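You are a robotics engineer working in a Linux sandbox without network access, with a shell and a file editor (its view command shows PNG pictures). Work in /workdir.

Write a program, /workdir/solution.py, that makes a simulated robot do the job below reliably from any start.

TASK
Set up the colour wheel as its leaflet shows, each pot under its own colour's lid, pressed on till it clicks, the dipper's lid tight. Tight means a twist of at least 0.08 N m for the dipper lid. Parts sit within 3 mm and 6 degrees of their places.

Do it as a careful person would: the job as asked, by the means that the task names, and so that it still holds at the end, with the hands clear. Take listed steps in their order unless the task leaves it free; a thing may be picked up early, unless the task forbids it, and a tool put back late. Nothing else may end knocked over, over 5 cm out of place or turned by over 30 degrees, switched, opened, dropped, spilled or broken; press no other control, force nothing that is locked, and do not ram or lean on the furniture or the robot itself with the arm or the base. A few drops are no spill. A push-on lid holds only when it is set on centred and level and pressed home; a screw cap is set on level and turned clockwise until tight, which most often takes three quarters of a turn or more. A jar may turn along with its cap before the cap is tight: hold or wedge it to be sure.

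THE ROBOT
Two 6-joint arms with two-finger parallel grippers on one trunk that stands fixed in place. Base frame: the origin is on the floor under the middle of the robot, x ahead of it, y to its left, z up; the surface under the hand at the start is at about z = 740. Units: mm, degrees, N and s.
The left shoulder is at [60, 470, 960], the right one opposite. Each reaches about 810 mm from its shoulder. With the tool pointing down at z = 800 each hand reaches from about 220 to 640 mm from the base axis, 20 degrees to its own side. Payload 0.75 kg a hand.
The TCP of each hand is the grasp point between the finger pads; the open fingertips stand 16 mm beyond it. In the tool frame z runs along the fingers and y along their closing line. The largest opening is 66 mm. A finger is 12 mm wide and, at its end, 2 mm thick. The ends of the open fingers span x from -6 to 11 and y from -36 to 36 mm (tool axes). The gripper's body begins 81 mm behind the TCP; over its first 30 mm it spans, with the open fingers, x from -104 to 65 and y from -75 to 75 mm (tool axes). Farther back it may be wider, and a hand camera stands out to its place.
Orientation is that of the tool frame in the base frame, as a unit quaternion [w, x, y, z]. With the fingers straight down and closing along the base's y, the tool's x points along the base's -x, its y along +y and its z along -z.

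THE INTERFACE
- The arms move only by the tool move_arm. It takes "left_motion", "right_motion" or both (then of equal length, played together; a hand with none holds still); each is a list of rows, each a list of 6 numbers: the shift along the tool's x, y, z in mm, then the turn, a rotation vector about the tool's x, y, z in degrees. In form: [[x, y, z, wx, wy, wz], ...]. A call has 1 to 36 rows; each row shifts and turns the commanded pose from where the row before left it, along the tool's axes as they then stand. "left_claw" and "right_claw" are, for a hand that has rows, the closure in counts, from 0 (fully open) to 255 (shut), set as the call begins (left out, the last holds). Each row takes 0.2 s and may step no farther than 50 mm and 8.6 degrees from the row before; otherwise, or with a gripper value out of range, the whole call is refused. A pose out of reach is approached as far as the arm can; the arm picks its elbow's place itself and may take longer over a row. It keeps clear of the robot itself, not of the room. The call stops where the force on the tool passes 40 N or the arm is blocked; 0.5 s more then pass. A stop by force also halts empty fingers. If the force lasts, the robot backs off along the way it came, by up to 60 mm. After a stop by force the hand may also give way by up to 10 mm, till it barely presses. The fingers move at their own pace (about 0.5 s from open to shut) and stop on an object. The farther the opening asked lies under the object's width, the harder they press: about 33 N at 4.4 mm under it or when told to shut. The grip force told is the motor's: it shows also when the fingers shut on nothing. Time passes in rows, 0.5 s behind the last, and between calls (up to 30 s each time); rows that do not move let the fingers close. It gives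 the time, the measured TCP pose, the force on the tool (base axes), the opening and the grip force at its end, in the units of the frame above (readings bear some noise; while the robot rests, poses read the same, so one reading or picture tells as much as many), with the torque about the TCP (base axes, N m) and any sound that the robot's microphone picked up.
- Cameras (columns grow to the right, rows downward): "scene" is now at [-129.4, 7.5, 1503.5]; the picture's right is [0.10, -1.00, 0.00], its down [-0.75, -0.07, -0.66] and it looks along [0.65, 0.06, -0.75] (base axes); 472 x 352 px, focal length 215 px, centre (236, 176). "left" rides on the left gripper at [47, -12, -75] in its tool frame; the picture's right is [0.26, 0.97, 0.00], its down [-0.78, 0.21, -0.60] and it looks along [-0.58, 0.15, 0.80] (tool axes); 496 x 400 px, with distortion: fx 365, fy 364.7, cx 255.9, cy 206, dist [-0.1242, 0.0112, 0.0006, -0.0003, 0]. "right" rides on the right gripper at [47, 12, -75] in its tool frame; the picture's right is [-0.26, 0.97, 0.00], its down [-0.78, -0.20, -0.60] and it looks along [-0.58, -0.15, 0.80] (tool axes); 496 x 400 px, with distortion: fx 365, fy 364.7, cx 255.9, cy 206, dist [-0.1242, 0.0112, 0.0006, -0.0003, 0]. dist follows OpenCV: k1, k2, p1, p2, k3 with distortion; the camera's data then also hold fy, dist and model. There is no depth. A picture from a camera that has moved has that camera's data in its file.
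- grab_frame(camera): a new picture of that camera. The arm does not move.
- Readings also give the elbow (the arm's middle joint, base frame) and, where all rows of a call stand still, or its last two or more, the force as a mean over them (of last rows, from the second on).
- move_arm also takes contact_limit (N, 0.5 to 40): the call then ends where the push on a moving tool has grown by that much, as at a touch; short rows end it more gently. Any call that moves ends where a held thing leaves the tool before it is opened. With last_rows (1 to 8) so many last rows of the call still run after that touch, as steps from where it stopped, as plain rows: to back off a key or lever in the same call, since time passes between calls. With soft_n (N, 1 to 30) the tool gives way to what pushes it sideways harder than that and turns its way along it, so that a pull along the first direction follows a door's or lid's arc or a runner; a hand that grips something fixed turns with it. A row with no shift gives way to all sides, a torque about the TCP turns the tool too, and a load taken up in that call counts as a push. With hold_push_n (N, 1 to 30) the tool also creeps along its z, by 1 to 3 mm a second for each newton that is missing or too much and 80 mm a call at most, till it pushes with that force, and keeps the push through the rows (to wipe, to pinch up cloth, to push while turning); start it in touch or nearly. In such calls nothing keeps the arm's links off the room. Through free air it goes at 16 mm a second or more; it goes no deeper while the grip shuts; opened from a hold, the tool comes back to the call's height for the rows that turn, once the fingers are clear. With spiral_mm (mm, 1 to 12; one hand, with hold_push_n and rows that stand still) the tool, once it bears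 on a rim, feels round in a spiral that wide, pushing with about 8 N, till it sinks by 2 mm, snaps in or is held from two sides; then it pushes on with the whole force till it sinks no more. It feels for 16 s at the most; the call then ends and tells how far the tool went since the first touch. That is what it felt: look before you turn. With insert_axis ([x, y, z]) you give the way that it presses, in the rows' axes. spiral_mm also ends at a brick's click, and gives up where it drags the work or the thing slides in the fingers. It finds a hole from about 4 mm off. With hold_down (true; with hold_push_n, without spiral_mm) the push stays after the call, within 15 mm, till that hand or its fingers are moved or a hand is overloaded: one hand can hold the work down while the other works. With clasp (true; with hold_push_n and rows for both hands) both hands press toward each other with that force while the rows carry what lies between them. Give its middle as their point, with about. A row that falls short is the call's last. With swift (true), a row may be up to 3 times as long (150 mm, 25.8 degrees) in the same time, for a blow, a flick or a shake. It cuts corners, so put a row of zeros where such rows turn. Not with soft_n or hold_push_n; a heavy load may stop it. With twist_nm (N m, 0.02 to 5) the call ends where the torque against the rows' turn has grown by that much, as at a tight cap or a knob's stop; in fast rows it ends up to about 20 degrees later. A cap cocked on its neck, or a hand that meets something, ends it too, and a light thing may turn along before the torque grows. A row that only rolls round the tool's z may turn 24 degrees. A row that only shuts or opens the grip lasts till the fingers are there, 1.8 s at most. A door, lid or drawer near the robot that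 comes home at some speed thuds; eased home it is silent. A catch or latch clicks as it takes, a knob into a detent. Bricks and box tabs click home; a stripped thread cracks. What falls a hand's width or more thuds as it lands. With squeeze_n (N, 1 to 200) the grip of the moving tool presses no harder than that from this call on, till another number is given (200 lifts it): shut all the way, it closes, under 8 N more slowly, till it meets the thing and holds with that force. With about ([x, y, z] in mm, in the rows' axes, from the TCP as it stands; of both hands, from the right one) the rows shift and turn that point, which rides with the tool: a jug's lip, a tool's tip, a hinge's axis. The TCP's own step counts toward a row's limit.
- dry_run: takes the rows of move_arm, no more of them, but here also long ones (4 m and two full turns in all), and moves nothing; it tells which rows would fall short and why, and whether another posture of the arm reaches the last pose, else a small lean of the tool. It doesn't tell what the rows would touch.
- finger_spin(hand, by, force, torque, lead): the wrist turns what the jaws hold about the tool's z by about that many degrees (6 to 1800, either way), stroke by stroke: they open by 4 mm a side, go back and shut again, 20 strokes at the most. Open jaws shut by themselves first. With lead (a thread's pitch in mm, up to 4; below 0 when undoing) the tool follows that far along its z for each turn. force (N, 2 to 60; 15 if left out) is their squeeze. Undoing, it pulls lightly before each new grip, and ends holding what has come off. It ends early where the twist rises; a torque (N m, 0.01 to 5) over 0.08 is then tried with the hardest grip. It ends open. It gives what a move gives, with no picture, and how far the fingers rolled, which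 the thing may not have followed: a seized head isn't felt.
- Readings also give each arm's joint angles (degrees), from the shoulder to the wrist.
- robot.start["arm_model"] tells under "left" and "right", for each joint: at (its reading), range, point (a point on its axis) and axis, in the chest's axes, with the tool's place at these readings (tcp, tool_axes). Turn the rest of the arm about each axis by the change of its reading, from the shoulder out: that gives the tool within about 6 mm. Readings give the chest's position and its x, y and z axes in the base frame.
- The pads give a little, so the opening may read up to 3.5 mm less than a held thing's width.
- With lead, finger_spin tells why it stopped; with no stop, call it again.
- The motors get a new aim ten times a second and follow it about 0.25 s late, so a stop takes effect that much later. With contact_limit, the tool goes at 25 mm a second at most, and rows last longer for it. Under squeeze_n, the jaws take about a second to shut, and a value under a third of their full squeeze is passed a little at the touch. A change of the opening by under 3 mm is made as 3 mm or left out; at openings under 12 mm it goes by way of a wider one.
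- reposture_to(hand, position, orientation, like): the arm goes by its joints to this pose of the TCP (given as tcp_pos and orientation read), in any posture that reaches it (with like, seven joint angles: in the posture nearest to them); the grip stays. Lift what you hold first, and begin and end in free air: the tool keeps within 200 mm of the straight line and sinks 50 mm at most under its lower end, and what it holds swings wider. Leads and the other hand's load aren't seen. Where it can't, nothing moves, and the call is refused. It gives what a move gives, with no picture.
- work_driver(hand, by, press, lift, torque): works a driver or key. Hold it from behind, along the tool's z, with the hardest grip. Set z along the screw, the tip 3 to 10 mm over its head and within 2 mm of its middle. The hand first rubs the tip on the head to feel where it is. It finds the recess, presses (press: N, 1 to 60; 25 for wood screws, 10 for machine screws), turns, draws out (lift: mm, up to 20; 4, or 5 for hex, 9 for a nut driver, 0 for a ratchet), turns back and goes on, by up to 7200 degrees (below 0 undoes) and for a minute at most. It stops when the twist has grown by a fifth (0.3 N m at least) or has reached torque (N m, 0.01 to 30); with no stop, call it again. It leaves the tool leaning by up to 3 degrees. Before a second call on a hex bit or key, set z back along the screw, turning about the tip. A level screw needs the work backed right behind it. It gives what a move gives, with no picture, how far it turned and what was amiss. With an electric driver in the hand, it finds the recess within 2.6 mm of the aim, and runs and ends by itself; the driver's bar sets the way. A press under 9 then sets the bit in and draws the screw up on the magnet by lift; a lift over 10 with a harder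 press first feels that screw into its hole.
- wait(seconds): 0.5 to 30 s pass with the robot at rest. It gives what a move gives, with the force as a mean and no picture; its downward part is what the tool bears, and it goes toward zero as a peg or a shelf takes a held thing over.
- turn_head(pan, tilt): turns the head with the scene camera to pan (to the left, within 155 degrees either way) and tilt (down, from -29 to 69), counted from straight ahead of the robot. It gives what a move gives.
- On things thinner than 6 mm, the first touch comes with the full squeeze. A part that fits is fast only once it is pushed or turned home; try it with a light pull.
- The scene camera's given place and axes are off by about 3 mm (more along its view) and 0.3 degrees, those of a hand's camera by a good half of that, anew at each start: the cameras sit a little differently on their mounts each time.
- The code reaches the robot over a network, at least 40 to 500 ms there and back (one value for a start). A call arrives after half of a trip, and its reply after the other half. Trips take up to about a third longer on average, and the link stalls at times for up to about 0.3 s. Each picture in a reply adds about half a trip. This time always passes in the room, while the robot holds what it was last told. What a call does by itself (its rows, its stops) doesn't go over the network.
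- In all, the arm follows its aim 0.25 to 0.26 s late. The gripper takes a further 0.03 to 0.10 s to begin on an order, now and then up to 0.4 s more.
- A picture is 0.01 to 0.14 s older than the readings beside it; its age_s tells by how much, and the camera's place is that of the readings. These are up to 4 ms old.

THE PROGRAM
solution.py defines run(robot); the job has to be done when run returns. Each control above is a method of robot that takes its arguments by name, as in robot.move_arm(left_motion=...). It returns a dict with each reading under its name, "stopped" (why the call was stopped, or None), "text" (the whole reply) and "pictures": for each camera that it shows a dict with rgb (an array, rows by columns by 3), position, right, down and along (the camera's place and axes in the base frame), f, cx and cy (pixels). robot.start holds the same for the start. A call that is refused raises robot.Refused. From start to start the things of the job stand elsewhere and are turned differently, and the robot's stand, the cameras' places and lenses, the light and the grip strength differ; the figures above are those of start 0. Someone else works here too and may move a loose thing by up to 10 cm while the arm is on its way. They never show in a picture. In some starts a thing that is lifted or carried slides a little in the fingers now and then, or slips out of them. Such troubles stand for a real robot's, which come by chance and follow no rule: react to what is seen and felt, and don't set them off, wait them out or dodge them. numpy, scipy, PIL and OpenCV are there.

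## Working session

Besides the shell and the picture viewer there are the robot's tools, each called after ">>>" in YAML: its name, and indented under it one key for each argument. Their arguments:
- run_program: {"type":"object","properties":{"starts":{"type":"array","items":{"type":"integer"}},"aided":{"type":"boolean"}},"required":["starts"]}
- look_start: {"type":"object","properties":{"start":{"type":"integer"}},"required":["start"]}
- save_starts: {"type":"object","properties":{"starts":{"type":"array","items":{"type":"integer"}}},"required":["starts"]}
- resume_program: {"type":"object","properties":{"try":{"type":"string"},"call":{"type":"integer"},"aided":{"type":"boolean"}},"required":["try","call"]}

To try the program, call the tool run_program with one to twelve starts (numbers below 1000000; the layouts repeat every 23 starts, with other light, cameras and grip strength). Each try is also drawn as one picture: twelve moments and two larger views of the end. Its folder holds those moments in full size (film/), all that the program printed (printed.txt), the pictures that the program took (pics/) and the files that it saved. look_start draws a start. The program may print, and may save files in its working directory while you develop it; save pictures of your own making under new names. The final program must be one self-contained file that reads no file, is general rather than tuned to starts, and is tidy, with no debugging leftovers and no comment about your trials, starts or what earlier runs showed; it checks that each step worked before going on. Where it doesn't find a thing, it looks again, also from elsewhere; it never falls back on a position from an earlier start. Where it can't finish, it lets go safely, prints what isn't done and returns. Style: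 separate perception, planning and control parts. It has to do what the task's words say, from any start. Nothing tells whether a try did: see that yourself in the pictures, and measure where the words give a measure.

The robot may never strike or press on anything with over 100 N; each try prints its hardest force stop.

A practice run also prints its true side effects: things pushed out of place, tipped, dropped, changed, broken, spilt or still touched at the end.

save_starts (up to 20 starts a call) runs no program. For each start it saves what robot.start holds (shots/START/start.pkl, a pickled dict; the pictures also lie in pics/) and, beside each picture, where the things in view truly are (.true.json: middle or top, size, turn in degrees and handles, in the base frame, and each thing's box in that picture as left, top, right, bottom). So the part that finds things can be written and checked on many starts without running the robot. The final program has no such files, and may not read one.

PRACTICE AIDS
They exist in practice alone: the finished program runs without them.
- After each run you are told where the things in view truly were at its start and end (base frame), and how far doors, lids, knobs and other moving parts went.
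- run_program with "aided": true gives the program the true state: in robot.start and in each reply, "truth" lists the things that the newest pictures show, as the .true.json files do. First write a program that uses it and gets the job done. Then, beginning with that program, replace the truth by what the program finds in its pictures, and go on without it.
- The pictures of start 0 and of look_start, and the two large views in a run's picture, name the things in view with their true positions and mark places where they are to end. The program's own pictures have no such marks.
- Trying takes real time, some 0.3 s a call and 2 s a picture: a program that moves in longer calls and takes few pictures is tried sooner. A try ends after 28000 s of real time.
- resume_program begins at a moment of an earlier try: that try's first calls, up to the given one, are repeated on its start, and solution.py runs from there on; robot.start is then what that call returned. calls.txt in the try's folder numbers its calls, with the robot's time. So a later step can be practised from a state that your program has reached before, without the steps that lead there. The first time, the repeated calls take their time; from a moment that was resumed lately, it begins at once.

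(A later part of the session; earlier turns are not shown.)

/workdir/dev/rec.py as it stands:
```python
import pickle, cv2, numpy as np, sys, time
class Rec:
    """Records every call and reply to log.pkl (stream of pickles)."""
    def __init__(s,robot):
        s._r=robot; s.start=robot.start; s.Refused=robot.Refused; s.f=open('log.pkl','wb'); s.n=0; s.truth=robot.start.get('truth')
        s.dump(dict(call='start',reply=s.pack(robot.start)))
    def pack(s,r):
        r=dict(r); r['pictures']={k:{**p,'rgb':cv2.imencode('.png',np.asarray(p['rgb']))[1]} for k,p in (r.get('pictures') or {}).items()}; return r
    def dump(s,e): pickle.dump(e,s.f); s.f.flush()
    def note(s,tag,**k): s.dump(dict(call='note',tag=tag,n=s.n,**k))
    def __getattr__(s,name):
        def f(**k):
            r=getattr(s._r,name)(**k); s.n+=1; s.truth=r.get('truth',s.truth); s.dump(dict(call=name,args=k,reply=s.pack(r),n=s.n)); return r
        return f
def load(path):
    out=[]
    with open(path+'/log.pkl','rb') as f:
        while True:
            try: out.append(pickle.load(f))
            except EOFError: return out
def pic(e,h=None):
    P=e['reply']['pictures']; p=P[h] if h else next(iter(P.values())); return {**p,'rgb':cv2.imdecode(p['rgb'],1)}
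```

```bash
cd /workdir && cat src/b_view.py
```

```text
# ======================================================================================
# Perception: pictures and edges
# ======================================================================================

def finger_line(line, side, opening, along):
    """Tool-frame points at the fractions `along` of a line on one finger."""
    points = line[0] + np.asarray(along)[:, None] * (line[1] - line[0])
    return (points + [0.0, opening / 2, 0.0]) * [1.0, side, 1.0]


def camera_pose(picture):
    axes = np.array([picture["right"], picture["down"], picture["along"]], float).T
    return frame(nearest_rotation(axes), picture["position"])


class View:
    """A picture together with the pose of its camera."""

    def __init__(self, picture, pose):
        self.image = np.asarray(picture["rgb"], np.float32)
        self.focal = np.array([picture["f"], picture.get("fy", picture["f"])], float)
        self.centre = np.array([picture["cx"], picture["cy"]], float) - 0.5
        self.distortion = np.array(picture.get("dist", np.zeros(5)), float)
        self.pose = pose
        self.open = np.ones(self.image.shape[:2], np.float32)

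    @property
    def eye(self):
        return self.pose[:3, 3]

    def project(self, points):
        local = (points - self.eye) @ self.pose[:3, :3]
        depth = np.maximum(local[..., 2], 1e-3)
        x, y = local[..., 0] / depth, local[..., 1] / depth
        k1, k2, p1, p2, k3 = self.distortion
        r2 = np.minimum(x * x + y * y, 2.5)
        gain = 1 + r2 * (k1 + r2 * (k2 + r2 * k3))
        bent = np.stack([x * gain + 2 * p1 * x * y + p2 * (r2 + 2 * x * x),
                         y * gain + 2 * p2 * x * y + p1 * (r2 + 2 * y * y)], -1)
        return np.clip(bent * self.focal + self.centre, -1e4, 1e4)

    def rays(self, pixels):
        """Unit directions, in base axes, of the lines of sight through the pixels."""
        pixels = np.asarray(pixels, float)
        matrix = np.diag([*self.focal, 1.0])
        matrix[:2, 2] = self.centre
        flat = cv2.undistortPointsIter(pixels.reshape(-1, 1, 2), matrix, self.distortion,
                                       None, None, (3, 30, 1e-9)).reshape(pixels.shape)
        return unit(np.concatenate([flat, np.ones_like(flat[..., :1])], -1)) @ self.pose[:3, :3].T

    def on_level(self, pixels, z):
        rays = self.rays(pixels)
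        return self.eye + rays * (z - self.eye[2]) / np.minimum(rays[..., 2:], -1e-3)

    def sample(self, pixels, layer=None):
        """Values of the picture, or of a layer of its size, at a list or grid of pixels."""
        grid = np.asarray(pixels, np.float32)
        if grid.ndim == 2:
            return self.sample(grid[None], layer)[0]
        return cv2.remap(self.image if layer is None else layer, grid[..., 0], grid[..., 1],
                         cv2.INTER_LINEAR, borderMode=cv2.BORDER_CONSTANT)

    def shows(self, points):
        return self.sample(self.project(points), self.open) > 0.99

    def without(self, bodies):
        """This view with the convex outlines of some sets of points marked as covered."""
        other = copy.copy(self)
        other.open = self.open.copy()
        for points in bodies:
            if ((points - self.eye) @ self.pose[:3, 2]).min() > 20:
                hull = cv2.convexHull(np.round(self.project(points)).astype(np.int32))
                cv2.fillConvexPoly(other.open, hull, 0.0)
                cv2.polylines(other.open, [hull], True, 0.0, 3)
        return other

    def hide_fingers(self, tool, opening):
        for side in (-1, 1):
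            outline = np.vstack([finger_line(FINGER_FRONT, side, opening, np.linspace(2.8, 0, 12)),
                                 finger_line(FINGER_TIP, side, opening, [1.0, 0.0]),
                                 finger_line(FINGER_BACK, side, opening, np.linspace(0, 1.6, 12))])
            pixels = self.project(apply(tool, outline))
            corner = [pixels[0, 0] + side * 500, pixels[-1, 1] + 500]
            polygon = np.round(np.vstack([pixels, corner])).astype(np.int32)
            cv2.fillPoly(self.open, [polygon], 0.0)
            cv2.polylines(self.open, [polygon], True, 0.0, 5)


def warmth(colours):
    """High on bright wood, low on the grey mat."""
    return 1.5 * np.log(colours[..., 0] + 10) - np.log(colours[..., 2] + 10)


class Overhead:
    """A view redrawn as from straight above, on a square grid round a centre and on its level."""

    def __init__(self, view, centre, half, pitch):
        self.pitch, self.centre = pitch, centre
        self.grid = self.offsets(half) + centre
        pixels = view.project(self.grid)
        self.colours = view.sample(pixels)
        self.seen = (view.sample(pixels, view.open) > 0.99).astype(np.float32)

    def offsets(self, half):
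        count = int(half / self.pitch)
        x, y = np.meshgrid(*[np.arange(-count, count + 1) * self.pitch] * 2, indexing="ij")
        return np.stack([x, y, np.zeros_like(x)], -1)

    def mean(self, layer, zone):
        """A layer's mean over a zone round each point, and the share of the zone in view."""
        kernel = (zone / zone.sum()).astype(np.float32)
        total, cover = (cv2.filter2D(a.astype(np.float32), -1, kernel, borderType=cv2.BORDER_CONSTANT)
                        for a in (layer * self.seen, self.seen))
        return total / (cover + 1e-3), cover

    def contrast(self, layer, high, low, least=1.0):
        """How much a layer is higher in one zone than in another; it fades where less than the
        share `least` of them is in view."""
        (first, first_cover), (second, second_cover) = self.mean(layer, high), self.mean(layer, low)
        return (first - second) * np.clip(np.minimum(first_cover, second_cover) / least, 0, 1) ** 4

    def peak(self, layer, reach=np.inf):
        """A layer's highest value within reach of the centre, and its place."""
        layer = np.where(np.abs(self.grid - self.centre).max(2) <= reach, layer, -np.inf)
        index = np.unravel_index(layer.argmax(), layer.shape)
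        return layer[index], self.grid[index]


DARKER, BRIGHTER, WHITER, ANY = range(4)


class Outline:
    """Edges expected on a body, in its own frame: points, the edges' directions there, the
    way across them, and how the picture changes when going that way."""

    def __init__(self):
        self.points, self.along, self.across = np.zeros((3, 0, 3))
        self.change = np.zeros(0, int)

    def add(self, points, along, across, change):
        self.points = np.vstack([self.points, points])
        self.along = np.vstack([self.along, np.broadcast_to(along, points.shape)])
        self.across = np.vstack([self.across, np.broadcast_to(across, points.shape)])
        self.change = np.r_[self.change, np.full(len(points), change)]
        return self

    def add_circle(self, centre, radius, count, change, keep=None):
        points, outward = ring(radius, count)
        if keep is not None:
            points, outward = points[keep(outward)], outward[keep(outward)]
        return self.add(points + centre, np.cross(UP, outward), outward, change)


def find_edges(view, pose, outline, span):
    """Looks up to `span` pixels across each point of a posed outline for its edge.
    Gives the edges' pixels, their normals, which were in view and which were found."""
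    points = apply(pose, outline.points)
    pixels = view.project(points)
    along = view.project(points + 0.05 * unit(outline.along) @ pose[:3, :3].T) - pixels
    across = view.project(points + 0.05 * outline.across @ pose[:3, :3].T) - pixels
    normals = unit(along[:, ::-1] * [1, -1])
    normals *= np.where((normals * across).sum(1) < 0, -1, 1)[:, None]
    offsets = np.arange(-span - 3, span + 3.1, 0.5)
    probes = pixels[:, None] + offsets[None, :, None] * normals[:, None]
    clear = view.sample(probes, view.open) > 0.99
    slope = 2 * gaussian_filter1d(view.sample(probes), 2, axis=1, order=1)
    inside = view.sample(pixels - 3 * normals)
    lacking = inside.max(1, keepdims=True) - inside + 1.0
    whitening = (slope * (lacking / lacking.sum(1, keepdims=True))[:, None]).sum(2)
    choices = [-slope.mean(2), slope.mean(2), whitening, np.sqrt((slope ** 2).mean(2))]
    strength = np.choose(outline.change[:, None], choices)
    before, middle, after = strength[:, 5:-7], strength[:, 6:-6], strength[:, 7:-5]
    peak = (middle >= before) & (middle > after) & (middle > 2.0) & clear[:, 3:-9] & clear[:, 9:-3]
    enough = np.maximum(8.0, 0.5 * np.where(peak, middle, 0).max(1, keepdims=True))
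    score = np.where(peak, np.minimum(middle, enough) * np.exp(-(offsets[6:-6] / span) ** 2), 0)
    best = score.argmax(1)
    a, b, c = (s[np.arange(len(best)), best] for s in (before, middle, after))
    distance = offsets[best + 6] + 0.25 * np.clip((a - c) / np.minimum(a - 2 * b + c, -1e-6), -2, 2)
    in_view = clear[:, len(offsets) // 2]
    return pixels + distance[:, None] * normals, normals, in_view, in_view & (score.max(1) > 0)


class Fit:
    """A fitted pose, with how many outline points were in view and how many lay on edges."""

    def __init__(self, pose, in_view, matched):
        self.pose, self.in_view, self.matched = pose, in_view, matched

    @property
    def share(self):
        return self.matched / max(self.in_view, 1)


def fit_outline(views, pose, outline, spans, doubt, prior=None):
    """Fits a body's pose to the edges in one or more views, searching ever closer.
    `doubt` is the spread of the prior pose: shifts and turns along the base axes.
    `outline` may be a function of the view and the pose, for edges that depend on them."""
    prior = pose if prior is None else prior
    stiffness = np.diag(1 / np.square(doubt))
    in_view, errors = 0, np.zeros(0)
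    for span in spans:
        sightings, in_view = [], 0
        for view in views:
            shape = outline(view, pose) if callable(outline) else outline
            pixels, normals, visible, found = find_edges(view, pose, shape, span)
            sightings.append((view, shape.points[found], pixels[found], normals[found]))
            in_view += visible.sum()

        def misfit(trial):
            return np.concatenate([((view.project(apply(trial, points)) - pixels) * normals).sum(1)
                                   for view, points, pixels, normals in sightings])

        scale = max(0.6, span / 3)
        for _ in range(3):
            errors = misfit(pose)
            slopes = np.stack([(misfit(nudged(pose, step)) - errors) / step.sum()
                               for step in np.diag([0.01] * 3 + [1e-4] * 3)], 1)
            weights = 1 / (1 + (errors / scale) ** 2) ** 2 / (2 * scale) ** 2
            pull = slopes.T @ (weights * errors) + stiffness @ step_between(prior, pose)
            pose = nudged(pose, -np.linalg.solve(slopes.T @ (slopes * weights[:, None]) + stiffness, pull))
        errors = misfit(pose)
    return Fit(pose, in_view, int((np.abs(errors) < 0.8).sum()))


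def doubt_of(level, height, tilt, spin):
    """Spread of a pose: mm sideways and in height, degrees of tilt and of spin."""
    return np.array([level, level, height, rad(tilt), rad(tilt), rad(spin)])


def locate_camera(pictures, mount):
    """The camera's pose on the hand, from the fingers' outline in its (picture, opening)s."""
    views = {View(picture, mount): opening for picture, opening in pictures}

    def fingers(view, _):
        outline = Outline()
        for side in (-1, 1):
            for line, ends, across in ((FINGER_TIP, (0.2, 0.8), (0, -side, 1)),
                                       (FINGER_BACK, (0, 1), (-1, -side, 0)),
                                       (FINGER_FRONT, (0, 1), (1, 0, 1))):
                points = finger_line(line, side, views[view], np.linspace(*ends, 8))
                outline.add(points, points[1] - points[0], across, BRIGHTER)
        return outline

    fit = fit_outline(list(views), np.eye(4), fingers, (16, 10, 6, 3, 2), doubt_of(3, 3, 0.01, 0.01))
    return inverse(fit.pose) @ mount


# ======================================================================================
# Perception: the mat and the wheel
# ======================================================================================

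def search_mat(view, centre):
    """The pose of the grey mat, which lies under the given point, on the wooden table."""
    plan = Overhead(view, np.r_[centre[:2], MAT_Z], 800, 6.0)
    best = (-np.inf, None)
    for spin in rad(np.arange(-12, 13, 2)):
        off = (np.abs(plan.offsets(480) @ turn_z(spin))[..., :2] - MAT_HALF).max(2)
        score, place = plan.peak(plan.contrast(warmth(plan.colours), abs(off - 14) < 12, abs(off + 14) < 12, 0.5), 300)
        best = max(best, (score, frame(turn_z(spin), place)), key=lambda found: found[0])
    return best[1]


def mat_outline(view, pose):
    """The mat's top edges, where its sides don't show behind them."""
    outline = Outline()
    for outward in direction(np.arange(4) * np.pi / 2):
        along = np.cross(UP, outward)
        middle = outward * np.r_[MAT_HALF, 0.0]
        if (apply(inverse(pose), view.eye) - middle) @ outward < 30:
            spread = np.abs(along[:2]) @ MAT_HALF - 15
            outline.add(middle + np.arange(-spread, spread, 12)[:, None] * along, along, outward, BRIGHTER)
    return outline


def well_direction(colour):
    """Direction of a colour's well in the wheel's frame, whose x points at the yellow dot."""
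    return direction(-COLOURS.index(colour) * np.pi / 4)


def wheel_outline(empty_wells=COLOURS, empty_socket=True, dots=True):
    outline = Outline().add_circle(0.0, WHEEL_RADIUS, 160, DARKER)
    for colour in empty_wells:
        outline.add_circle(WELL_RING * well_direction(colour), WELL_RADIUS, 36, BRIGHTER)
    for colour in DOTTED if dots else ():
        outline.add_circle(DOT_RING * well_direction(colour), DOT_RADIUS, 20, ANY)
    for normal in direction(np.pi / 6 + np.arange(6 if empty_socket else 0) * np.pi / 3):
        along = np.cross(UP, normal)
        outline.add(SOCKET_APOTHEM * normal + np.linspace(-11, 11, 10)[:, None] * along,
                    along, normal, BRIGHTER)
    return outline


def search_wheel(view, guess, reach, empty_wells=COLOURS):
    """Finds the bright wheel and its dark wells within `reach` of a guessed pose and within a
    sixteenth of a turn.  Gives its pose and its contrast, about 1 at best."""
    plan = Overhead(view, guess[:3, 3], reach + WHEEL_RADIUS + 14, 1.5)
    light = np.log(plan.colours.mean(2) + 10)
    wood = (plan.colours[..., 0] > 1.15 * plan.colours[..., 2]).astype(np.float32)
    radius = np.linalg.norm(plan.offsets(23), axis=2)
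    well = (np.tanh(2 * plan.contrast(light, abs(radius - 20) < 2.5, radius < 14))
            * plan.mean(wood, radius < 22.5)[0] ** 4)
    radius = np.linalg.norm(plan.offsets(WHEEL_RADIUS + 14), axis=2) - WHEEL_RADIUS
    rim = np.tanh(4 * plan.contrast(warmth(plan.colours), abs(radius + 7) < 5, abs(radius - 8) < 5, least=0.3))
    best = (-np.inf, guess)
    for spin in rad(np.arange(-21, 24, 3)):
        rotation = turn_z(spin) @ guess[:3, :3]
        shifts = [np.round(WELL_RING / plan.pitch * rotation @ well_direction(c)).astype(int) for c in empty_wells]
        total = (3 * rim + sum(np.roll(well, -shift[:2], (0, 1)) for shift in shifts)) / (3 + len(shifts))
        score, place = plan.peak(total - 0.02 * abs(spin), reach)
        best = max(best, (score, frame(rotation, place)), key=lambda found: found[0])
    return best[1], best[0]


def orient_wheel(views, pose):
    """Turns a wheel pose by eighths so that its x points at the yellow dot."""
    spots = np.vstack([np.zeros((1, 3)), ring(2.5, 6)[0]])
    tints = np.zeros((8, 3))
    for view in views:
        for index, colour in enumerate(COLOURS):
            dot = apply(pose, DOT_RING * well_direction(colour) + spots)
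            wood = apply(pose, DOT_RING * turn_z(0.2) @ well_direction(colour) + spots)
            if view.shows(np.vstack([dot, wood])).all():
                dot, wood = (np.log(view.sample(view.project(p)).mean(0) + 10) for p in (dot, wood))
                tints[index] += dot - wood
    tints -= tints.mean(1, keepdims=True)
    expected = {"yellow": (0.3, 0.5, -0.8), "red": (0.8, -0.6, -0.2), "blue": (-0.6, -0.2, 0.8)}
    scores = [sum(tints[(COLOURS.index(colour) + k) % 8] @ expected[colour] for colour in DOTTED)
              for k in range(8)]
    return pose @ frame(turn_z(-np.argmax(scores) * np.pi / 4), 0.0)


def sight_bare_wheel(view, guess, oriented):
    """The empty wheel's pose as a camera sees it whose own pose is far from sure; None if it
    isn't there.  Unless the guess is `oriented`, its turn is found from the dots."""
    doubt = doubt_of(10, 10, 5, 5)
    pose, contrast = search_wheel(view, guess, 140)
    if contrast < 0.3:
        return None
    pose = fit_outline([view], pose, wheel_outline(empty_socket=False, dots=False), (14, 10, 6, 4), doubt).pose
    fit = fit_outline([view], pose if oriented else orient_wheel([view], pose), wheel_outline(), (8, 5, 3, 2), doubt)
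    return fit.pose if fit.matched > 120 and fit.share > 0.55 else None


ArmModel = namedtuple("ArmModel", "chain mount sightings")
ARM_DOUBT = np.r_[rad([1.0, 0.6, 0.6, 2.5, 2.0, 4.0]), [1.5] * 3, 1.2, 1.2, 0.4, [0.3] * 3, rad([0.2] * 3)]


def fit_arms(models, wheel):
    """Fits the errors of one arm or both to their sightings of the wheel, each being joint angles
    and the wheel's pose as seen from the camera.  Gives each arm's true chain and camera mount,
    the wheel's pose and the greatest misfit in mm."""
    spread = np.r_[doubt_of(30, 0.2, 0.05, 10), np.tile(ARM_DOUBT, len(models))]
    weights = np.outer([2.5 / max(1.0, np.linalg.norm(seen[:3, 3]) / 200)
                        for model in models for _, seen in model.sightings], [1, 1, 1, 150, 150, 150])

    def unpack(scaled):
        errors = scaled * spread
        return ([(model.chain.corrected(own[:12]), nudged(model.mount, own[12:]))
                 for model, own in zip(models, errors[6:].reshape(len(models), -1))], nudged(wheel, errors[:6]))

    def steps(scaled):
        truths, true_wheel = unpack(scaled)
        return np.array([step_between(true_wheel, chain.pose(angles) @ mount @ seen)
                         for model, (chain, mount) in zip(models, truths) for angles, seen in model.sightings])

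    best = least_squares(lambda scaled: np.r_[scaled, (steps(scaled) * weights).ravel()], np.zeros(len(spread)),
                         method="lm", xtol=1e-4, ftol=1e-4).x
    return (*unpack(best), np.abs(steps(best)[:, :3]).max())
```

```bash
cd /workdir && cat src/d_plan.py
```

```text
# ======================================================================================
# Planning: what stands where, and where the hand fits
# ======================================================================================

SAFE_Z = 824.0
STANDOFF = 50.0


@lru_cache(maxsize=None)
def hand_shape(opening):
    """Points over the hand in the tool frame, and the margin that each should keep."""
    z = np.array([16.5, 12, 6, 0, -8, -16, -26, -36, -48, -60, -70, -81.0])
    rear, front, thick = -1.7 + 0.36 * (z - 16.5), 8.2 - 0.2 * (z - 16.5), 2.4 - 0.43 * (z - 16.5)
    corners = [(rear, 0 * z), (front, 0 * z), (rear, thick), ((rear + front) / 2, thick), (front, thick)]
    fingers = [np.c_[x, side * (opening / 2 + out), z] for x, out in corners for side in (-1, 1)]
    x, y = (a.ravel() for a in np.meshgrid(np.linspace(-104, 65, 12), np.linspace(-75, 75, 11)))
    rim = (np.abs(y) == 75) | (x == -104) | (x == 65)
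    body = [np.c_[x, y, np.full(len(x), -81.0)], np.c_[x, y, np.full(len(x), -111.0)][rim]]
    camera = [[x, y, -69.0] for x in (52.0, 66.0) for y in (-22.0, -8.0, 8.0, 22.0)]
    wrist = [ring(45.0, 8, z)[0] for z in (-160.0, -220.0)]
    points = np.vstack(fingers + body + [camera] + wrist)
    return points, 0.03 * (TIP[2] - points[:, 2])


def part_shape(kind):
    """Points on the edges of a part, in its own frame."""
    return np.vstack([ring(kind.radius, 16, z)[0] for z in (0.0, -kind.height)])


def seat_of(part):
    """Pose of a part that sits in its place, in the wheel's frame; lids are just laid on."""
    if part.colour:
        height = POT.height + (LID_LAID if part.kind is LID else 0.0)
        return frame(np.eye(3), WELL_RING * well_direction(part.colour) + (height - WELL_DEPTH) * UP)
    height = DIPPER.height + (CAP_LAID if part.kind is CAP else 0.0)
    return frame(turn_z(np.pi / 6), (height - WELL_DEPTH) * UP)


def base_of(part):
    """The part that a lid closes; None for other parts."""
    return {LID: Part(POT, part.colour), CAP: THE_DIPPER}.get(part.kind)


class Table:
    """The mat, the wheel, the loose parts and the parts that sit in the wheel."""

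    def __init__(self, mat, wheel):
        self.mat, self.wheel = mat, wheel
        self.loose = {}
        self.seated = {}

    def poses(self):
        return {**self.loose, **{part: self.wheel @ seat for part, seat in self.seated.items()}}

    def empty_wells(self):
        return [colour for colour in COLOURS if Part(POT, colour) not in self.seated]

    def on_mat(self, points):
        """Points in the mat's frame."""
        return apply(inverse(self.mat), points)

    def off_mat(self, points):
        """How far outside the mat's edge the points lie; negative over it."""
        return (np.abs(self.on_mat(points)[..., :2]) - MAT_HALF).max(-1)

    def off_wheel(self, points):
        return np.linalg.norm(points[..., :2] - self.wheel[:2, 3], axis=-1) - WHEEL_RADIUS

    def floor(self, points, margin=0.0):
        """Height of what lies under the points, or within a margin of them."""
        return np.where(self.off_wheel(points) < margin, WHEEL_Z,
                        np.where(self.off_mat(points) < margin, MAT_Z, TABLE_Z))

    def room(self, points, margins=0.0, without=()):
        """Least distance from the points to a part, the robot's stand or the leaflet, which leans
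        back behind the mat; negative if they dig into what lies under them."""
        if (points[:, 2] + 2 - 2 * margins < self.floor(points)).any():
            return -1.0
        leaflet = MAT_HALF[0] + 15 + 0.3 * (points[:, 2] - TABLE_Z) - self.on_mat(points)[:, 0]
        stand = np.maximum(points[:, 0] - STAND_FRONT, points[:, 2] - STAND_TOP) - 2 * margins
        room = (np.minimum(leaflet, stand) - margins).min()
        middle = points.mean(0)
        for part, pose in self.poses().items():
            if part not in without and np.linalg.norm(pose[:2, 3] - middle[:2]) < 220:
                local = (points - pose[:3, 3]) @ pose[:3, :3]
                aside = np.hypot(local[:, 0], local[:, 1]) - part.kind.radius
                beyond = np.maximum(local[:, 2], -part.kind.height - local[:, 2])
                room = min(room, (np.hypot(np.maximum(aside, 0), np.maximum(beyond, 0)) - margins).min())
        return room

    def free_spots(self, part):
        """Poses in which a part could stand with room round it, those between the arms first."""
        others = np.array([pose[:2, 3] for other, pose in self.poses().items() if other != part] or [[0, 0]])
        spots = []
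        for x in -MAT_HALF[0] + np.array([-100.0, -50.0, 45.0, 100.0, 160.0]):
            for y in np.arange(-360.0, 361.0, 40.0):
                spot = apply(self.mat, [x, y, 0.0])
                spot[2] = self.floor(spot) + part.kind.height
                room = min(np.linalg.norm(others - spot[:2], axis=1).min() - 20, self.off_wheel(spot))
                if room > part.kind.radius + 20:
                    spots.append(frame(np.eye(3), spot))
        return sorted(spots, key=lambda spot: abs(spot[1, 3]) + 2 * abs(spot[0, 3] - 330))


def lift_needed(tool, load=None):
    """How far the tool has to rise till the hand and the points it carries clear every part."""
    points = hand_shape(FULL_OPENING)[0]
    points = points if load is None else np.vstack([points, load])
    return max(0.0, SAFE_Z - apply(tool, points)[:, 2].min())


def crossing(arm, goal, load=None):
    """Poses that lead from above the tool to above the goal, clear of all parts.  The tool goes
    straight; its attitude follows the joints, which keeps the wrist from stretching out."""
    def raised(tool):
        return shifted(tool, lift_needed(tool, load) * UP)

    start, goal = raised(arm.pose), raised(goal)
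    first, last = arm.chain.solve(start), arm.chain.solve(goal)
    way = goal[:3, 3] - start[:3, 3]
    count = int(max(np.linalg.norm(way) / 150, np.abs(last - first)[3:].max() / 0.5)) + 1
    return [raised(frame(arm.chain.pose(first + share * (last - first))[:3, :3], start[:3, 3] + share * way))
            for share in np.linspace(0, 1, count + 1)]


def parking(arm):
    return frame(attitude(0.0, 0.0), arm.chain.shoulder + [230.0, 0.0, -10.0])


def viewpoint(arm, table, target, distance, yaw=0.0, pitch=0.0, roll=0.0, high=0.15):
    """A tool pose, clear of everything, from which the hand's camera sees the target `high` of
    its focal length above the picture's middle.  None if the arm has no such pose."""
    spot = apply(arm.mount, distance * unit(np.array([0.0, -high, 1.0])))
    points, margins = hand_shape(FULL_OPENING)
    for extra in rad(np.arange(0, 75, 3)):
        rotation = attitude(heading(target - arm.chain.shoulder) + yaw, pitch + extra) @ turn_z(roll)
        tool = frame(rotation, target - rotation @ spot)
        tool = shifted(tool, lift_needed(tool) * UP)
        if arm.reaches(tool, rad(22)) and table.room(apply(tool, points), margins) > 10:
            return tool
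    return None


# ======================================================================================
# Planning: grasps and ways to the wheel
# ======================================================================================

SPINS = rad(np.arange(0, 360, 10))
LEANS = rad([-46, -38, -25, -12, 0, 8, 16, 22, 27, 31, 35, 40, 45, 50, 55])
SEATING_LEANS = np.flatnonzero((LEANS > rad(-15)) & (LEANS < rad(42)))
RESTING_COST = 4.0
MOST_DROP = 6.0

Move = namedtuple("Move", "cost arm grasp goal")
NO_MOVE = Move(np.inf, None, None, None)


def grasp_on(kind, spin, lean):
    """Pose of the tool in a part's frame."""
    rotation = attitude(spin, lean)
    return frame(rotation, -kind.depth * UP - rotation @ (TIP + [4 * np.sin(lean), 0.0, -kind.inset]))


def strain(arm, tool):
    """How awkward a pose is for the arm's joints; inf if it is out of reach."""
    if not arm.reaches(tool):
        return np.inf
    _, lean, bend, twist, wrist, roll = np.degrees(arm.chain.solve(tool))
    pitch = np.degrees(np.arccos(min(1.0, -tool[2, 2])))
    return ((max(0.0, lean - 76) / 2) ** 2 + (max(0.0, 45 - bend) / 16) ** 2 + (max(0.0, 30 - wrist) / 10) ** 2
            + (max(0.0, pitch - 15) / 18) ** 2 + (twist / 60) ** 2 + (roll / 120) ** 2)


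def room_round(table, part, tool):
    """The room that the open hand has round a part, in this pose and on its way in."""
    points, margins = hand_shape(part.kind.opening)
    points = np.vstack([apply(backed(tool, distance), points) for distance in (0.0, 15.0)])
    return table.room(points, np.r_[margins, margins], (part, base_of(part)))


def effort(arm, table, part, tool):
    """How awkward it is to have the open hand round a part in this pose; inf if it can't be."""
    cost = strain(arm, tool)
    if not np.isfinite(cost) or not arm.reaches(backed(tool, STANDOFF)):
        return np.inf
    room = room_round(table, part, tool)
    return cost + (max(0.0, 8 - room) / 2.5) ** 2 if room > 1.0 else np.inf


def efforts(arm, table, part, pose, leans):
    """The effort of the better grasps on a part that stands so, by lean and spin.  The jaws
    close level, so a tilted part leaves only two spins."""
    costs = np.full((len(LEANS), len(SPINS)), np.inf)
    spins = range(0, len(SPINS), len(SPINS) // 2 if tilt_of(pose) > rad(8) else 1)
    for i in leans:
        tools = {j: pose @ grasp_on(part.kind, SPINS[j], LEANS[i]) for j in spins}
        for least, j in sorted((strain(arm, tool), j) for j, tool in tools.items()):
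            if least < costs[i].min() + (3.0 if part.kind is DIPPER else 0.0):
                costs[i, j] = effort(arm, table, part, tools[j])
    return costs


def best_move(arm, part, taking, giving, goal):
    """Pairs the efforts of taking a part and of giving it up.  A round part may be given up at
    any spin; the dipper's foot fits only every sixth of a turn."""
    period = len(SPINS) // 6 if part.kind is DIPPER else 1
    giving = giving.reshape(len(LEANS), -1, period).min(1)
    costs = taking + np.tile(giving, len(SPINS) // period) + (np.minimum(LEANS, 0)[:, None] / 0.6) ** 2
    i, j = np.unravel_index(costs.argmin(), costs.shape)
    return Move(costs[i, j], arm, grasp_on(part.kind, SPINS[j], LEANS[i]), goal)


def usable(costs):
    return np.flatnonzero(np.isfinite(costs).any(1))


def cheapest(moves):
    return min([NO_MOVE, *moves], key=lambda move: move.cost)


def plan_move(arms, table, part, direct=True):
    """The next move of a loose part: to its seat (goal None) or, where no hand can well take it
    there, to a spot from which one can.  Its cost is that of the whole way; inf if there is none."""
    seat = shifted(table.wheel @ seat_of(part), (0.0 if base_of(part) else MOST_DROP) * UP)
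    taking = {arm: efforts(arm, table, part, table.loose[part], range(len(LEANS))) for arm in arms}
    seating = {arm: efforts(arm, table, part, seat, SEATING_LEANS) for arm in arms}
    best = cheapest(best_move(arm, part, taking[arm], seating[arm], None) for arm in arms if direct)
    least = RESTING_COST + min(c.min() for c in taking.values()) + min(c.min() for c in seating.values())
    for count, spot in enumerate(table.free_spots(part) if np.isfinite(least) else ()):
        if best.cost < least + 1.0 + count / 4:
            break
        resting = {arm: efforts(arm, table, part, spot, np.union1d(usable(taking[arm]), usable(seating[arm])))
                   for arm in arms}
        first = cheapest(best_move(arm, part, taking[arm], resting[arm], spot) for arm in arms)
        second = cheapest(best_move(arm, part, resting[arm], seating[arm], None) for arm in arms)
        best = cheapest([best, first._replace(cost=first.cost + second.cost + RESTING_COST)])
    if tilt_of(table.loose[part]) > rad(60) and min(c.min() for c in taking.values()) > 8.0:
        shift = plan_lying_move(arms, table, part)
        return shift if np.isfinite(shift.cost) else best
    return best


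def plan_lying_move(arms, table, part):
    """A move that lays a lying part down again where a hand can slant onto its top to stand it up."""
    def slanting(pose):
        return min(efforts(arm, table, part, pose, [1]).min() for arm in arms)

    goals = [stance(spot[:3, 3] + (part.kind.radius - part.kind.height) * UP, -direction(yaw))
             for spot in table.free_spots(part) for yaw in rad([-60, -30, 0, 30, 60])]
    goals = sorted(((slanting(goal), k, goal) for k, goal in enumerate(goals)))[:12]
    grasps = [grasp_on(part.kind, spin, rad(lean)) for spin in (0.0, np.pi) for lean in (-90, -75, -60, 75, 90, 105)]
    return cheapest(Move(later + effort(arm, table, part, table.loose[part] @ grasp)
                         + effort(arm, table, part, goal @ grasp), arm, grasp, goal)
                    for later, _, goal in goals for arm in arms for grasp in grasps)


def shut_in(arms, table, part):
    """Whether a part that can be taken now will be hard to take once those before it are seated."""
    def ease(state):
        return min(efforts(arm, state, part, table.loose[part], range(len(LEANS))).min() for arm in arms)

    later = Table(table.mat, table.wheel)
    later.seated = {other: seat_of(other) for other in STEPS[:STEPS.index(part)]}
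    later.loose = {other: pose for other, pose in table.loose.items() if other not in later.seated}
    return table.off_wheel(table.loose[part][:3, 3]) < 150 and ease(later) > ease(table) + 3.0
```

```bash
cd /workdir && cat src/e_arm.py src/f_job.py dev/build.sh dev/hook.py
```

```text
# ======================================================================================
# Control: one arm
# ======================================================================================

SAG = rad([0.0, 0.5, 0.0, 0.0, 0.0, 0.0])
SPARE = rad([5.0, 0.7, 5.0, 5.0, 5.0, 5.0])
MOST_ERROR = np.r_[[4.0] * 3, [rad(0.8)] * 3]


def read_pose(reply, hand):
    w, x, y, z = reply[hand + "_orientation"]
    return frame(Rotation.from_quat([x, y, z, w]).as_matrix(), reply[hand + "_tcp_pos"])


def claw_for(opening):
    return int(np.clip(round(np.interp(opening, (0, 14, 56.2, FULL_OPENING), (255, 200, 40, 0))), 0, 255))


class Arm:
    """Moves an arm to true poses.  Its joints stick and lag, so the aim of each is led past
    its goal by an amount that is learnt on the way."""

    def __init__(self, robot, hand):
        self.robot, self.hand = robot, hand
        self.side = 1 if hand == "left" else -1
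        self._read_model(robot.start)
        self.chain = self.read_chain
        picture = robot.start["pictures"][hand]
        self.mount = inverse(read_pose(robot.start, hand)) @ camera_pose(picture)
        self._take(robot.start)
        self.command = self.read_chain.pose(self.angles)
        self.bias = np.zeros(6)
        self.play = rad([0.28, 0.75, 0.35, 0.15, 0.2, 0.28])
        self.sounds = []

    def _read_model(self, start):
        model = start["arm_model"][self.hand]
        chest = frame(np.array(start.get("chest axes", np.eye(3)), float).T, start.get("chest position", (0, 0, 960)))
        self.joints = [j for j, (low, high) in enumerate(model["range"]) if high > low]
        points = apply(chest, model["point"])[self.joints]
        tool = chest @ frame(nearest_rotation(np.array(model["tool_axes"]).T), model["tcp"])
        corners = np.array([points[1], points[2], points[4], tool[:3, 3]])
        self.read_chain = Chain(points[1], np.linalg.norm(np.diff(corners, axis=0), axis=1))
        angles = self.read_chain.solve(tool)
        axes = np.array(model["axis"])[self.joints] @ chest[:3, :3].T
        self.senses = np.sign((self.read_chain.links(angles)[0] * axes).sum(1))
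        self.origins = angles - self.senses * rad(model["at"])[self.joints]
        self.limits = np.sort(self.origins[:, None] + self.senses[:, None] * rad(model["range"])[self.joints], 1)

    def _take(self, reply):
        """Takes over a reply's readings; the tool's pose refines the coarse joint angles."""
        self.reply = reply
        self.opening = reply[self.hand + "_gripper_width"]
        angles = self.origins + self.senses * rad(reply[self.hand + "_joint angles"])[self.joints]
        weights = np.r_[[1 / 0.12] * 3, [1 / rad(0.05)] * 3]
        slopes = self.read_chain.jacobian(angles) * weights[:, None]
        error = step_between(self.read_chain.pose(angles), read_pose(reply, self.hand)) * weights
        self.angles = angles + np.linalg.solve(slopes.T @ slopes + np.eye(6) / rad(0.04) ** 2, slopes.T @ error)

    @property
    def pose(self):
        return self.chain.pose(self.angles)

    def reaches(self, pose, bend=rad(16)):
        """Whether the arm reaches a pose with its elbow and wrist bent and no joint at its end."""
        angles = self.chain.solve(pose)
        return bool(angles[2] > bend and angles[4] > rad(9) and abs(angles[3]) < rad(130)
                    and (angles > self.limits[:, 0] + SPARE).all() and (angles < self.limits[:, 1] - SPARE).all())

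    def picture(self):
        return self.robot.grab_frame(camera=self.hand)["pictures"][self.hand]

    def view(self, picture=None):
        """A new view from the hand's camera, with the fingers marked as covering it."""
        view = View(picture or self.picture(), self.pose @ self.mount)
        view.hide_fingers(self.pose, self.opening)
        return view

    def send(self, commands, rest=0, opening=None, **options):
        """Plays a list of commanded poses, one row each, then rests for some rows."""
        poses = [self.command]
        for goal in commands:
            start, step = poses[-1], step_between(poses[-1], goal)
            count = int(max(np.linalg.norm(step[:3]) / 48, np.linalg.norm(step[3:]) / rad(8.3))) + 1
            poses += [nudged(start, step * (k + 1) / count) for k in range(count)]
        poses += [poses[-1]] * rest
        if opening is not None:
            options[self.hand + "_claw"] = claw_for(opening)
        for first in range(0, len(poses) - 1, 36):
            part = poses[first:first + 37]
            steps = [inverse(a) @ b for a, b in zip(part, part[1:])]
            rows = [np.r_[s[:3, 3], np.degrees(turn_of(s[:3, :3]))].round(4).tolist() for s in steps]
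            self._take(self.robot.move_arm(**{self.hand + "_motion": rows}, **options))
            if self.reply["stopped"]:
                self.command = self.read_chain.pose(self.angles)
                return False
            self.command = part[-1]
        return True

    def command_for(self, angles, way):
        """The command that brings the joints to these angles, each coming that way (-1, 0, 1)."""
        return nudged(self.read_chain.pose(angles + way * self.play - SAG), self.bias)

    def lead(self, path):
        """Commands that draw the sticking joints along a list of joint angles, and the way in
        which each joint goes last."""
        commands, at, way = [], self.angles, np.zeros(6)
        for angles in path:
            moves = np.abs(angles - at) > rad(0.03)
            way = np.where(moves, np.sign(angles - at), way)
            at = np.where(moves, angles, at)
            commands.append(self.command_for(at, way))
        return commands, way

    def trace(self, goals, speed):
        """Joint angles, a row apart, along straight lines through the goals at `speed` mm/s."""
        path, start = [], self.pose
        for goal in goals:
            step = step_between(start, goal)
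            length = max(np.linalg.norm(step[:3]), 250 * np.linalg.norm(step[3:]))
            count = int(length / (0.2 * speed)) + 1
            shares = np.arange(1, count + 1) / count
            if goal is goals[-1] and length / count > 5:
                shares = np.r_[shares[:-1], 1 - np.array([0.45, 0.15, 0.0]) / count]
            path += [self.chain.solve(nudged(start, step * share)) for share in shares]
            start = goal
        return path

    def follow(self, path, learn=True, **options):
        commands, way = self.lead(path)
        done = self.send(commands, **options)
        if done and learn:
            error = step_between(self.pose, self.chain.pose(path[-1]))
            self.bias = self.bias + 0.3 * np.clip(error, -MOST_ERROR, MOST_ERROR)
            levers = self.chain.jacobian(self.angles)[:3, :2]
            self.play[:2] += 0.15 * way[:2] * np.clip(error[:3] @ levers / (levers ** 2).sum(0), -0.006, 0.006)
        return done

    def move(self, *goals, speed=150.0, **options):
        """Moves through the goals in free air."""
        return self.follow(self.trace(goals, speed), **options)

    def settle(self, goal, point=np.zeros(3), level=0.7, height=1.5, tries=6):
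        """Homes in on a goal till a point of the tool is within the bounds.  Gives what is left."""
        for attempt in range(tries + 1):
            error = apply(goal, point) - apply(self.pose, point)
            if attempt == tries or (np.hypot(*error[:2]) < level and abs(error[2]) < height):
                return error
            slopes = self.chain.jacobian(self.angles)
            levers = slopes[:3] + np.cross(slopes[3:].T, self.pose[:3, :3] @ point).T
            joints = [0, 1, 4]
            change = np.zeros(6)
            change[joints] = np.linalg.solve(levers[:, joints], error)
            if np.abs(step_between(self.chain.pose(self.angles + change), goal)[3:]).max() < rad(1.0):
                self.follow([self.angles + change])
            else:
                self.move(goal, speed=40.0)


# ======================================================================================
# The job: finding its bearings
# ======================================================================================

# Views of the wheel for calibration: distance, and the tool's yaw, pitch and roll in degrees.
CALIBRATION_VIEWS = ((300, 0, -10, 0), (240, 35, 5, 0), (330, 30, 0, 35), (220, 0, 12, -30), (250, -35, 5, 0),
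                     (330, -30, 0, -35), (210, 0, 12, 30), (250, 0, 22, 0), (185, 0, 5, 0))
HEAD_POSES = ((0, 50), (0, 38), (25, 50), (-25, 50), (0, 62))


class Stuck(Exception):
    """The job can't go on."""


class Scout:
    """Moves the hands' cameras over the table and keeps the table's model up to date."""

    def __init__(self, robot):
        self.robot = robot
        self.arms = [Arm(robot, hand) for hand in HANDS]
        self.out = set(self.arms)
        self.table = None

    def travel(self, arm, goal, load=None):
        """Takes the tool up, across and down to the goal.  False if the arm was stopped."""
        for other in self.out - {arm}:
            self.park(other)
        self.out.add(arm)
        return self._cross(arm, goal, load)

    def park(self, arm):
        self._cross(arm, parking(arm))
        self.out.discard(arm)

    def _cross(self, arm, goal, load=None):
        up, *across = crossing(arm, goal, load)
        return ((up[2, 3] < arm.pose[2, 3] + 3 or arm.move(up, speed=110.0))
                and arm.move(*across, speed=220.0 if load is None else 170.0)
                and (across[-1][2, 3] < goal[2, 3] + 1 or arm.move(goal, speed=110.0)))

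    def find_table(self):
        """Finds the wheel and the mat with the head's camera."""
        for arm in self.arms:
            self.park(arm)
        for pan, tilt in HEAD_POSES:
            self.robot.turn_head(pan=pan, tilt=tilt)
            picture = self.robot.grab_frame(camera="scene")["pictures"]["scene"]
            view = View(picture, camera_pose(picture))
            wheel, contrast = search_wheel(view, frame(np.eye(3), [520.0, 0.0, WHEEL_Z]), 330)
            if contrast > 0.45:
                self.table = Table(search_mat(view, wheel[:3, 3]), wheel)
                return
        raise Stuck("the colour wheel was not found")

    def calibrate(self, arm):
        """Fits the arm's errors to views of the wheel, starting afresh if the wheel is moved.
        Gives what the fit was made from."""
        table, model = self.table, None
        for distance, *turns in CALIBRATION_VIEWS * 4:
            goal = viewpoint(arm, table, table.wheel[:3, 3], distance, *rad(turns))
            if goal is None or not self.travel(arm, goal):
                continue
            picture = arm.picture()
            if model is None:
                start = self.robot.start
                arm.mount = locate_camera([(start["pictures"][arm.hand], start[arm.hand + "_gripper_width"]),
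                                           (picture, arm.opening)], arm.mount)
                model = ArmModel(arm.read_chain, arm.mount, [])
            view = arm.view(picture)
            seen = sight_bare_wheel(view, table.wheel, oriented=bool(model.sightings))
            if seen is None:
                continue
            if np.linalg.norm(seen[:3, 3] - table.wheel[:3, 3]) > 35:
                model.sightings.clear()
            model.sightings.append((arm.angles, inverse(view.pose) @ seen))
            [truth], wheel, misfit = fit_arms([model], levelled(seen, WHEEL_Z))
            if misfit > 1.5:
                del model.sightings[:-1]
                table.wheel = levelled(seen, WHEEL_Z)
                continue
            (arm.chain, arm.mount), table.wheel = truth, wheel
            if len(model.sightings) == len(CALIBRATION_VIEWS):
                return model
        raise Stuck(f"the {arm.hand} hand's camera gave no steady view of the wheel")

    def calibrate_both(self):
        """Calibrates each arm, makes sure that both saw the wheel in one place, and fits them together."""
        models, wheels = {}, {}
        for arm in self.arms:
            models[arm], wheels[arm] = self.calibrate(arm), self.table.wheel
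        for arm in self.arms * 3:
            moved = inverse(wheels[arm]) @ self.find_wheel(arm)
            if np.linalg.norm(moved[:3, 3]) < 3:
                break
            wheels[arm] = self.table.wheel
            models[arm].sightings[:] = [(angles, seen @ moved) for angles, seen in models[arm].sightings]
        truths, self.table.wheel, _ = fit_arms(list(models.values()), levelled(self.table.wheel, WHEEL_Z))
        for arm, truth in zip(models, truths):
            arm.chain, arm.mount = truth

    def find_wheel(self, arm):
        """Looks for the wheel from above, and all round its last place if it isn't there."""
        table = self.table
        for offset in ((0, 0), (0, 90), (0, -90), (90, 0), (-90, 0)):
            goal = viewpoint(arm, table, table.wheel[:3, 3] + [*offset, 0], 300, pitch=rad(-15), high=0.1)
            if goal is not None and self.travel(arm, goal):
                view = arm.view()
                guess, _ = search_wheel(view, table.wheel, 140, table.empty_wells())
                if self.update_wheel(view, guess, (10, 6, 3, 2)):
                    return table.wheel
        raise Stuck("the colour wheel was lost")

    def update_wheel(self, view, guess, spans=(6, 3, 2)):
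        """Fits the wheel near a guess, leaving out what parts cover.  False if it isn't there."""
        table = self.table
        view = view.without([apply(guess @ seat, part_shape(part.kind)) for part, seat in table.seated.items()]
                            + [apply(pose, part_shape(part.kind)) for part, pose in table.loose.items()])
        outline = wheel_outline(table.empty_wells(), THE_DIPPER not in table.seated)
        fit = fit_outline([view], guess, outline, spans, doubt_of(6, 1.0, 0.3, 4), levelled(guess, WHEEL_Z))
        if fit.matched < 35 or fit.share < 0.55:
            return False
        table.wheel = fit.pose
        return True
#!/bin/bash
# build.sh [experiment.py ...]: joins the parts into dev/lib.py, and makes solution.py from it
cd /workdir; cat src/*.py > dev/lib.py
cp dev/lib.py solution.py
for f in "$@"; do cat dev/$f >> solution.py; done
python3 -m py_compile solution.py


import sys, time, pickle
sys.path.insert(0, '/workdir/dev')
from rec import Rec
np.set_printoptions(precision=2, suppress=True, linewidth=200)
TAG = ['']
_view = Arm.view
def _logged_view(self, picture=None):
    v = _view(self, picture)
    self.robot.note(TAG[0] or sys._getframe(1).f_code.co_name, hand=self.hand, camera=v.pose, tool=self.pose, opening=self.opening)
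    return v
Arm.view = _logged_view

def part_named(name):
    if name == 'water dipper': return THE_DIPPER
    if name == 'dipper lid': return THE_CAP
    w = name.split()
    if name.endswith('paint pot'): return Part(POT, w[0])
    if name.endswith('pot lid'): return Part(LID, w[0])

def true_pose(e):
    p = part_named(e['name']); t = rad(e['tilt']); ax = np.array([-np.sin(t), 0, np.cos(t)])
    c = np.array(e['centre'], float)
    if t < 0.05: return frame(turn_z(rad(e['yaw'])), [c[0], c[1], e['foot_top_z'][0] + p.kind.height])
    return stance(c + ax * p.kind.height / 2, ax)
```

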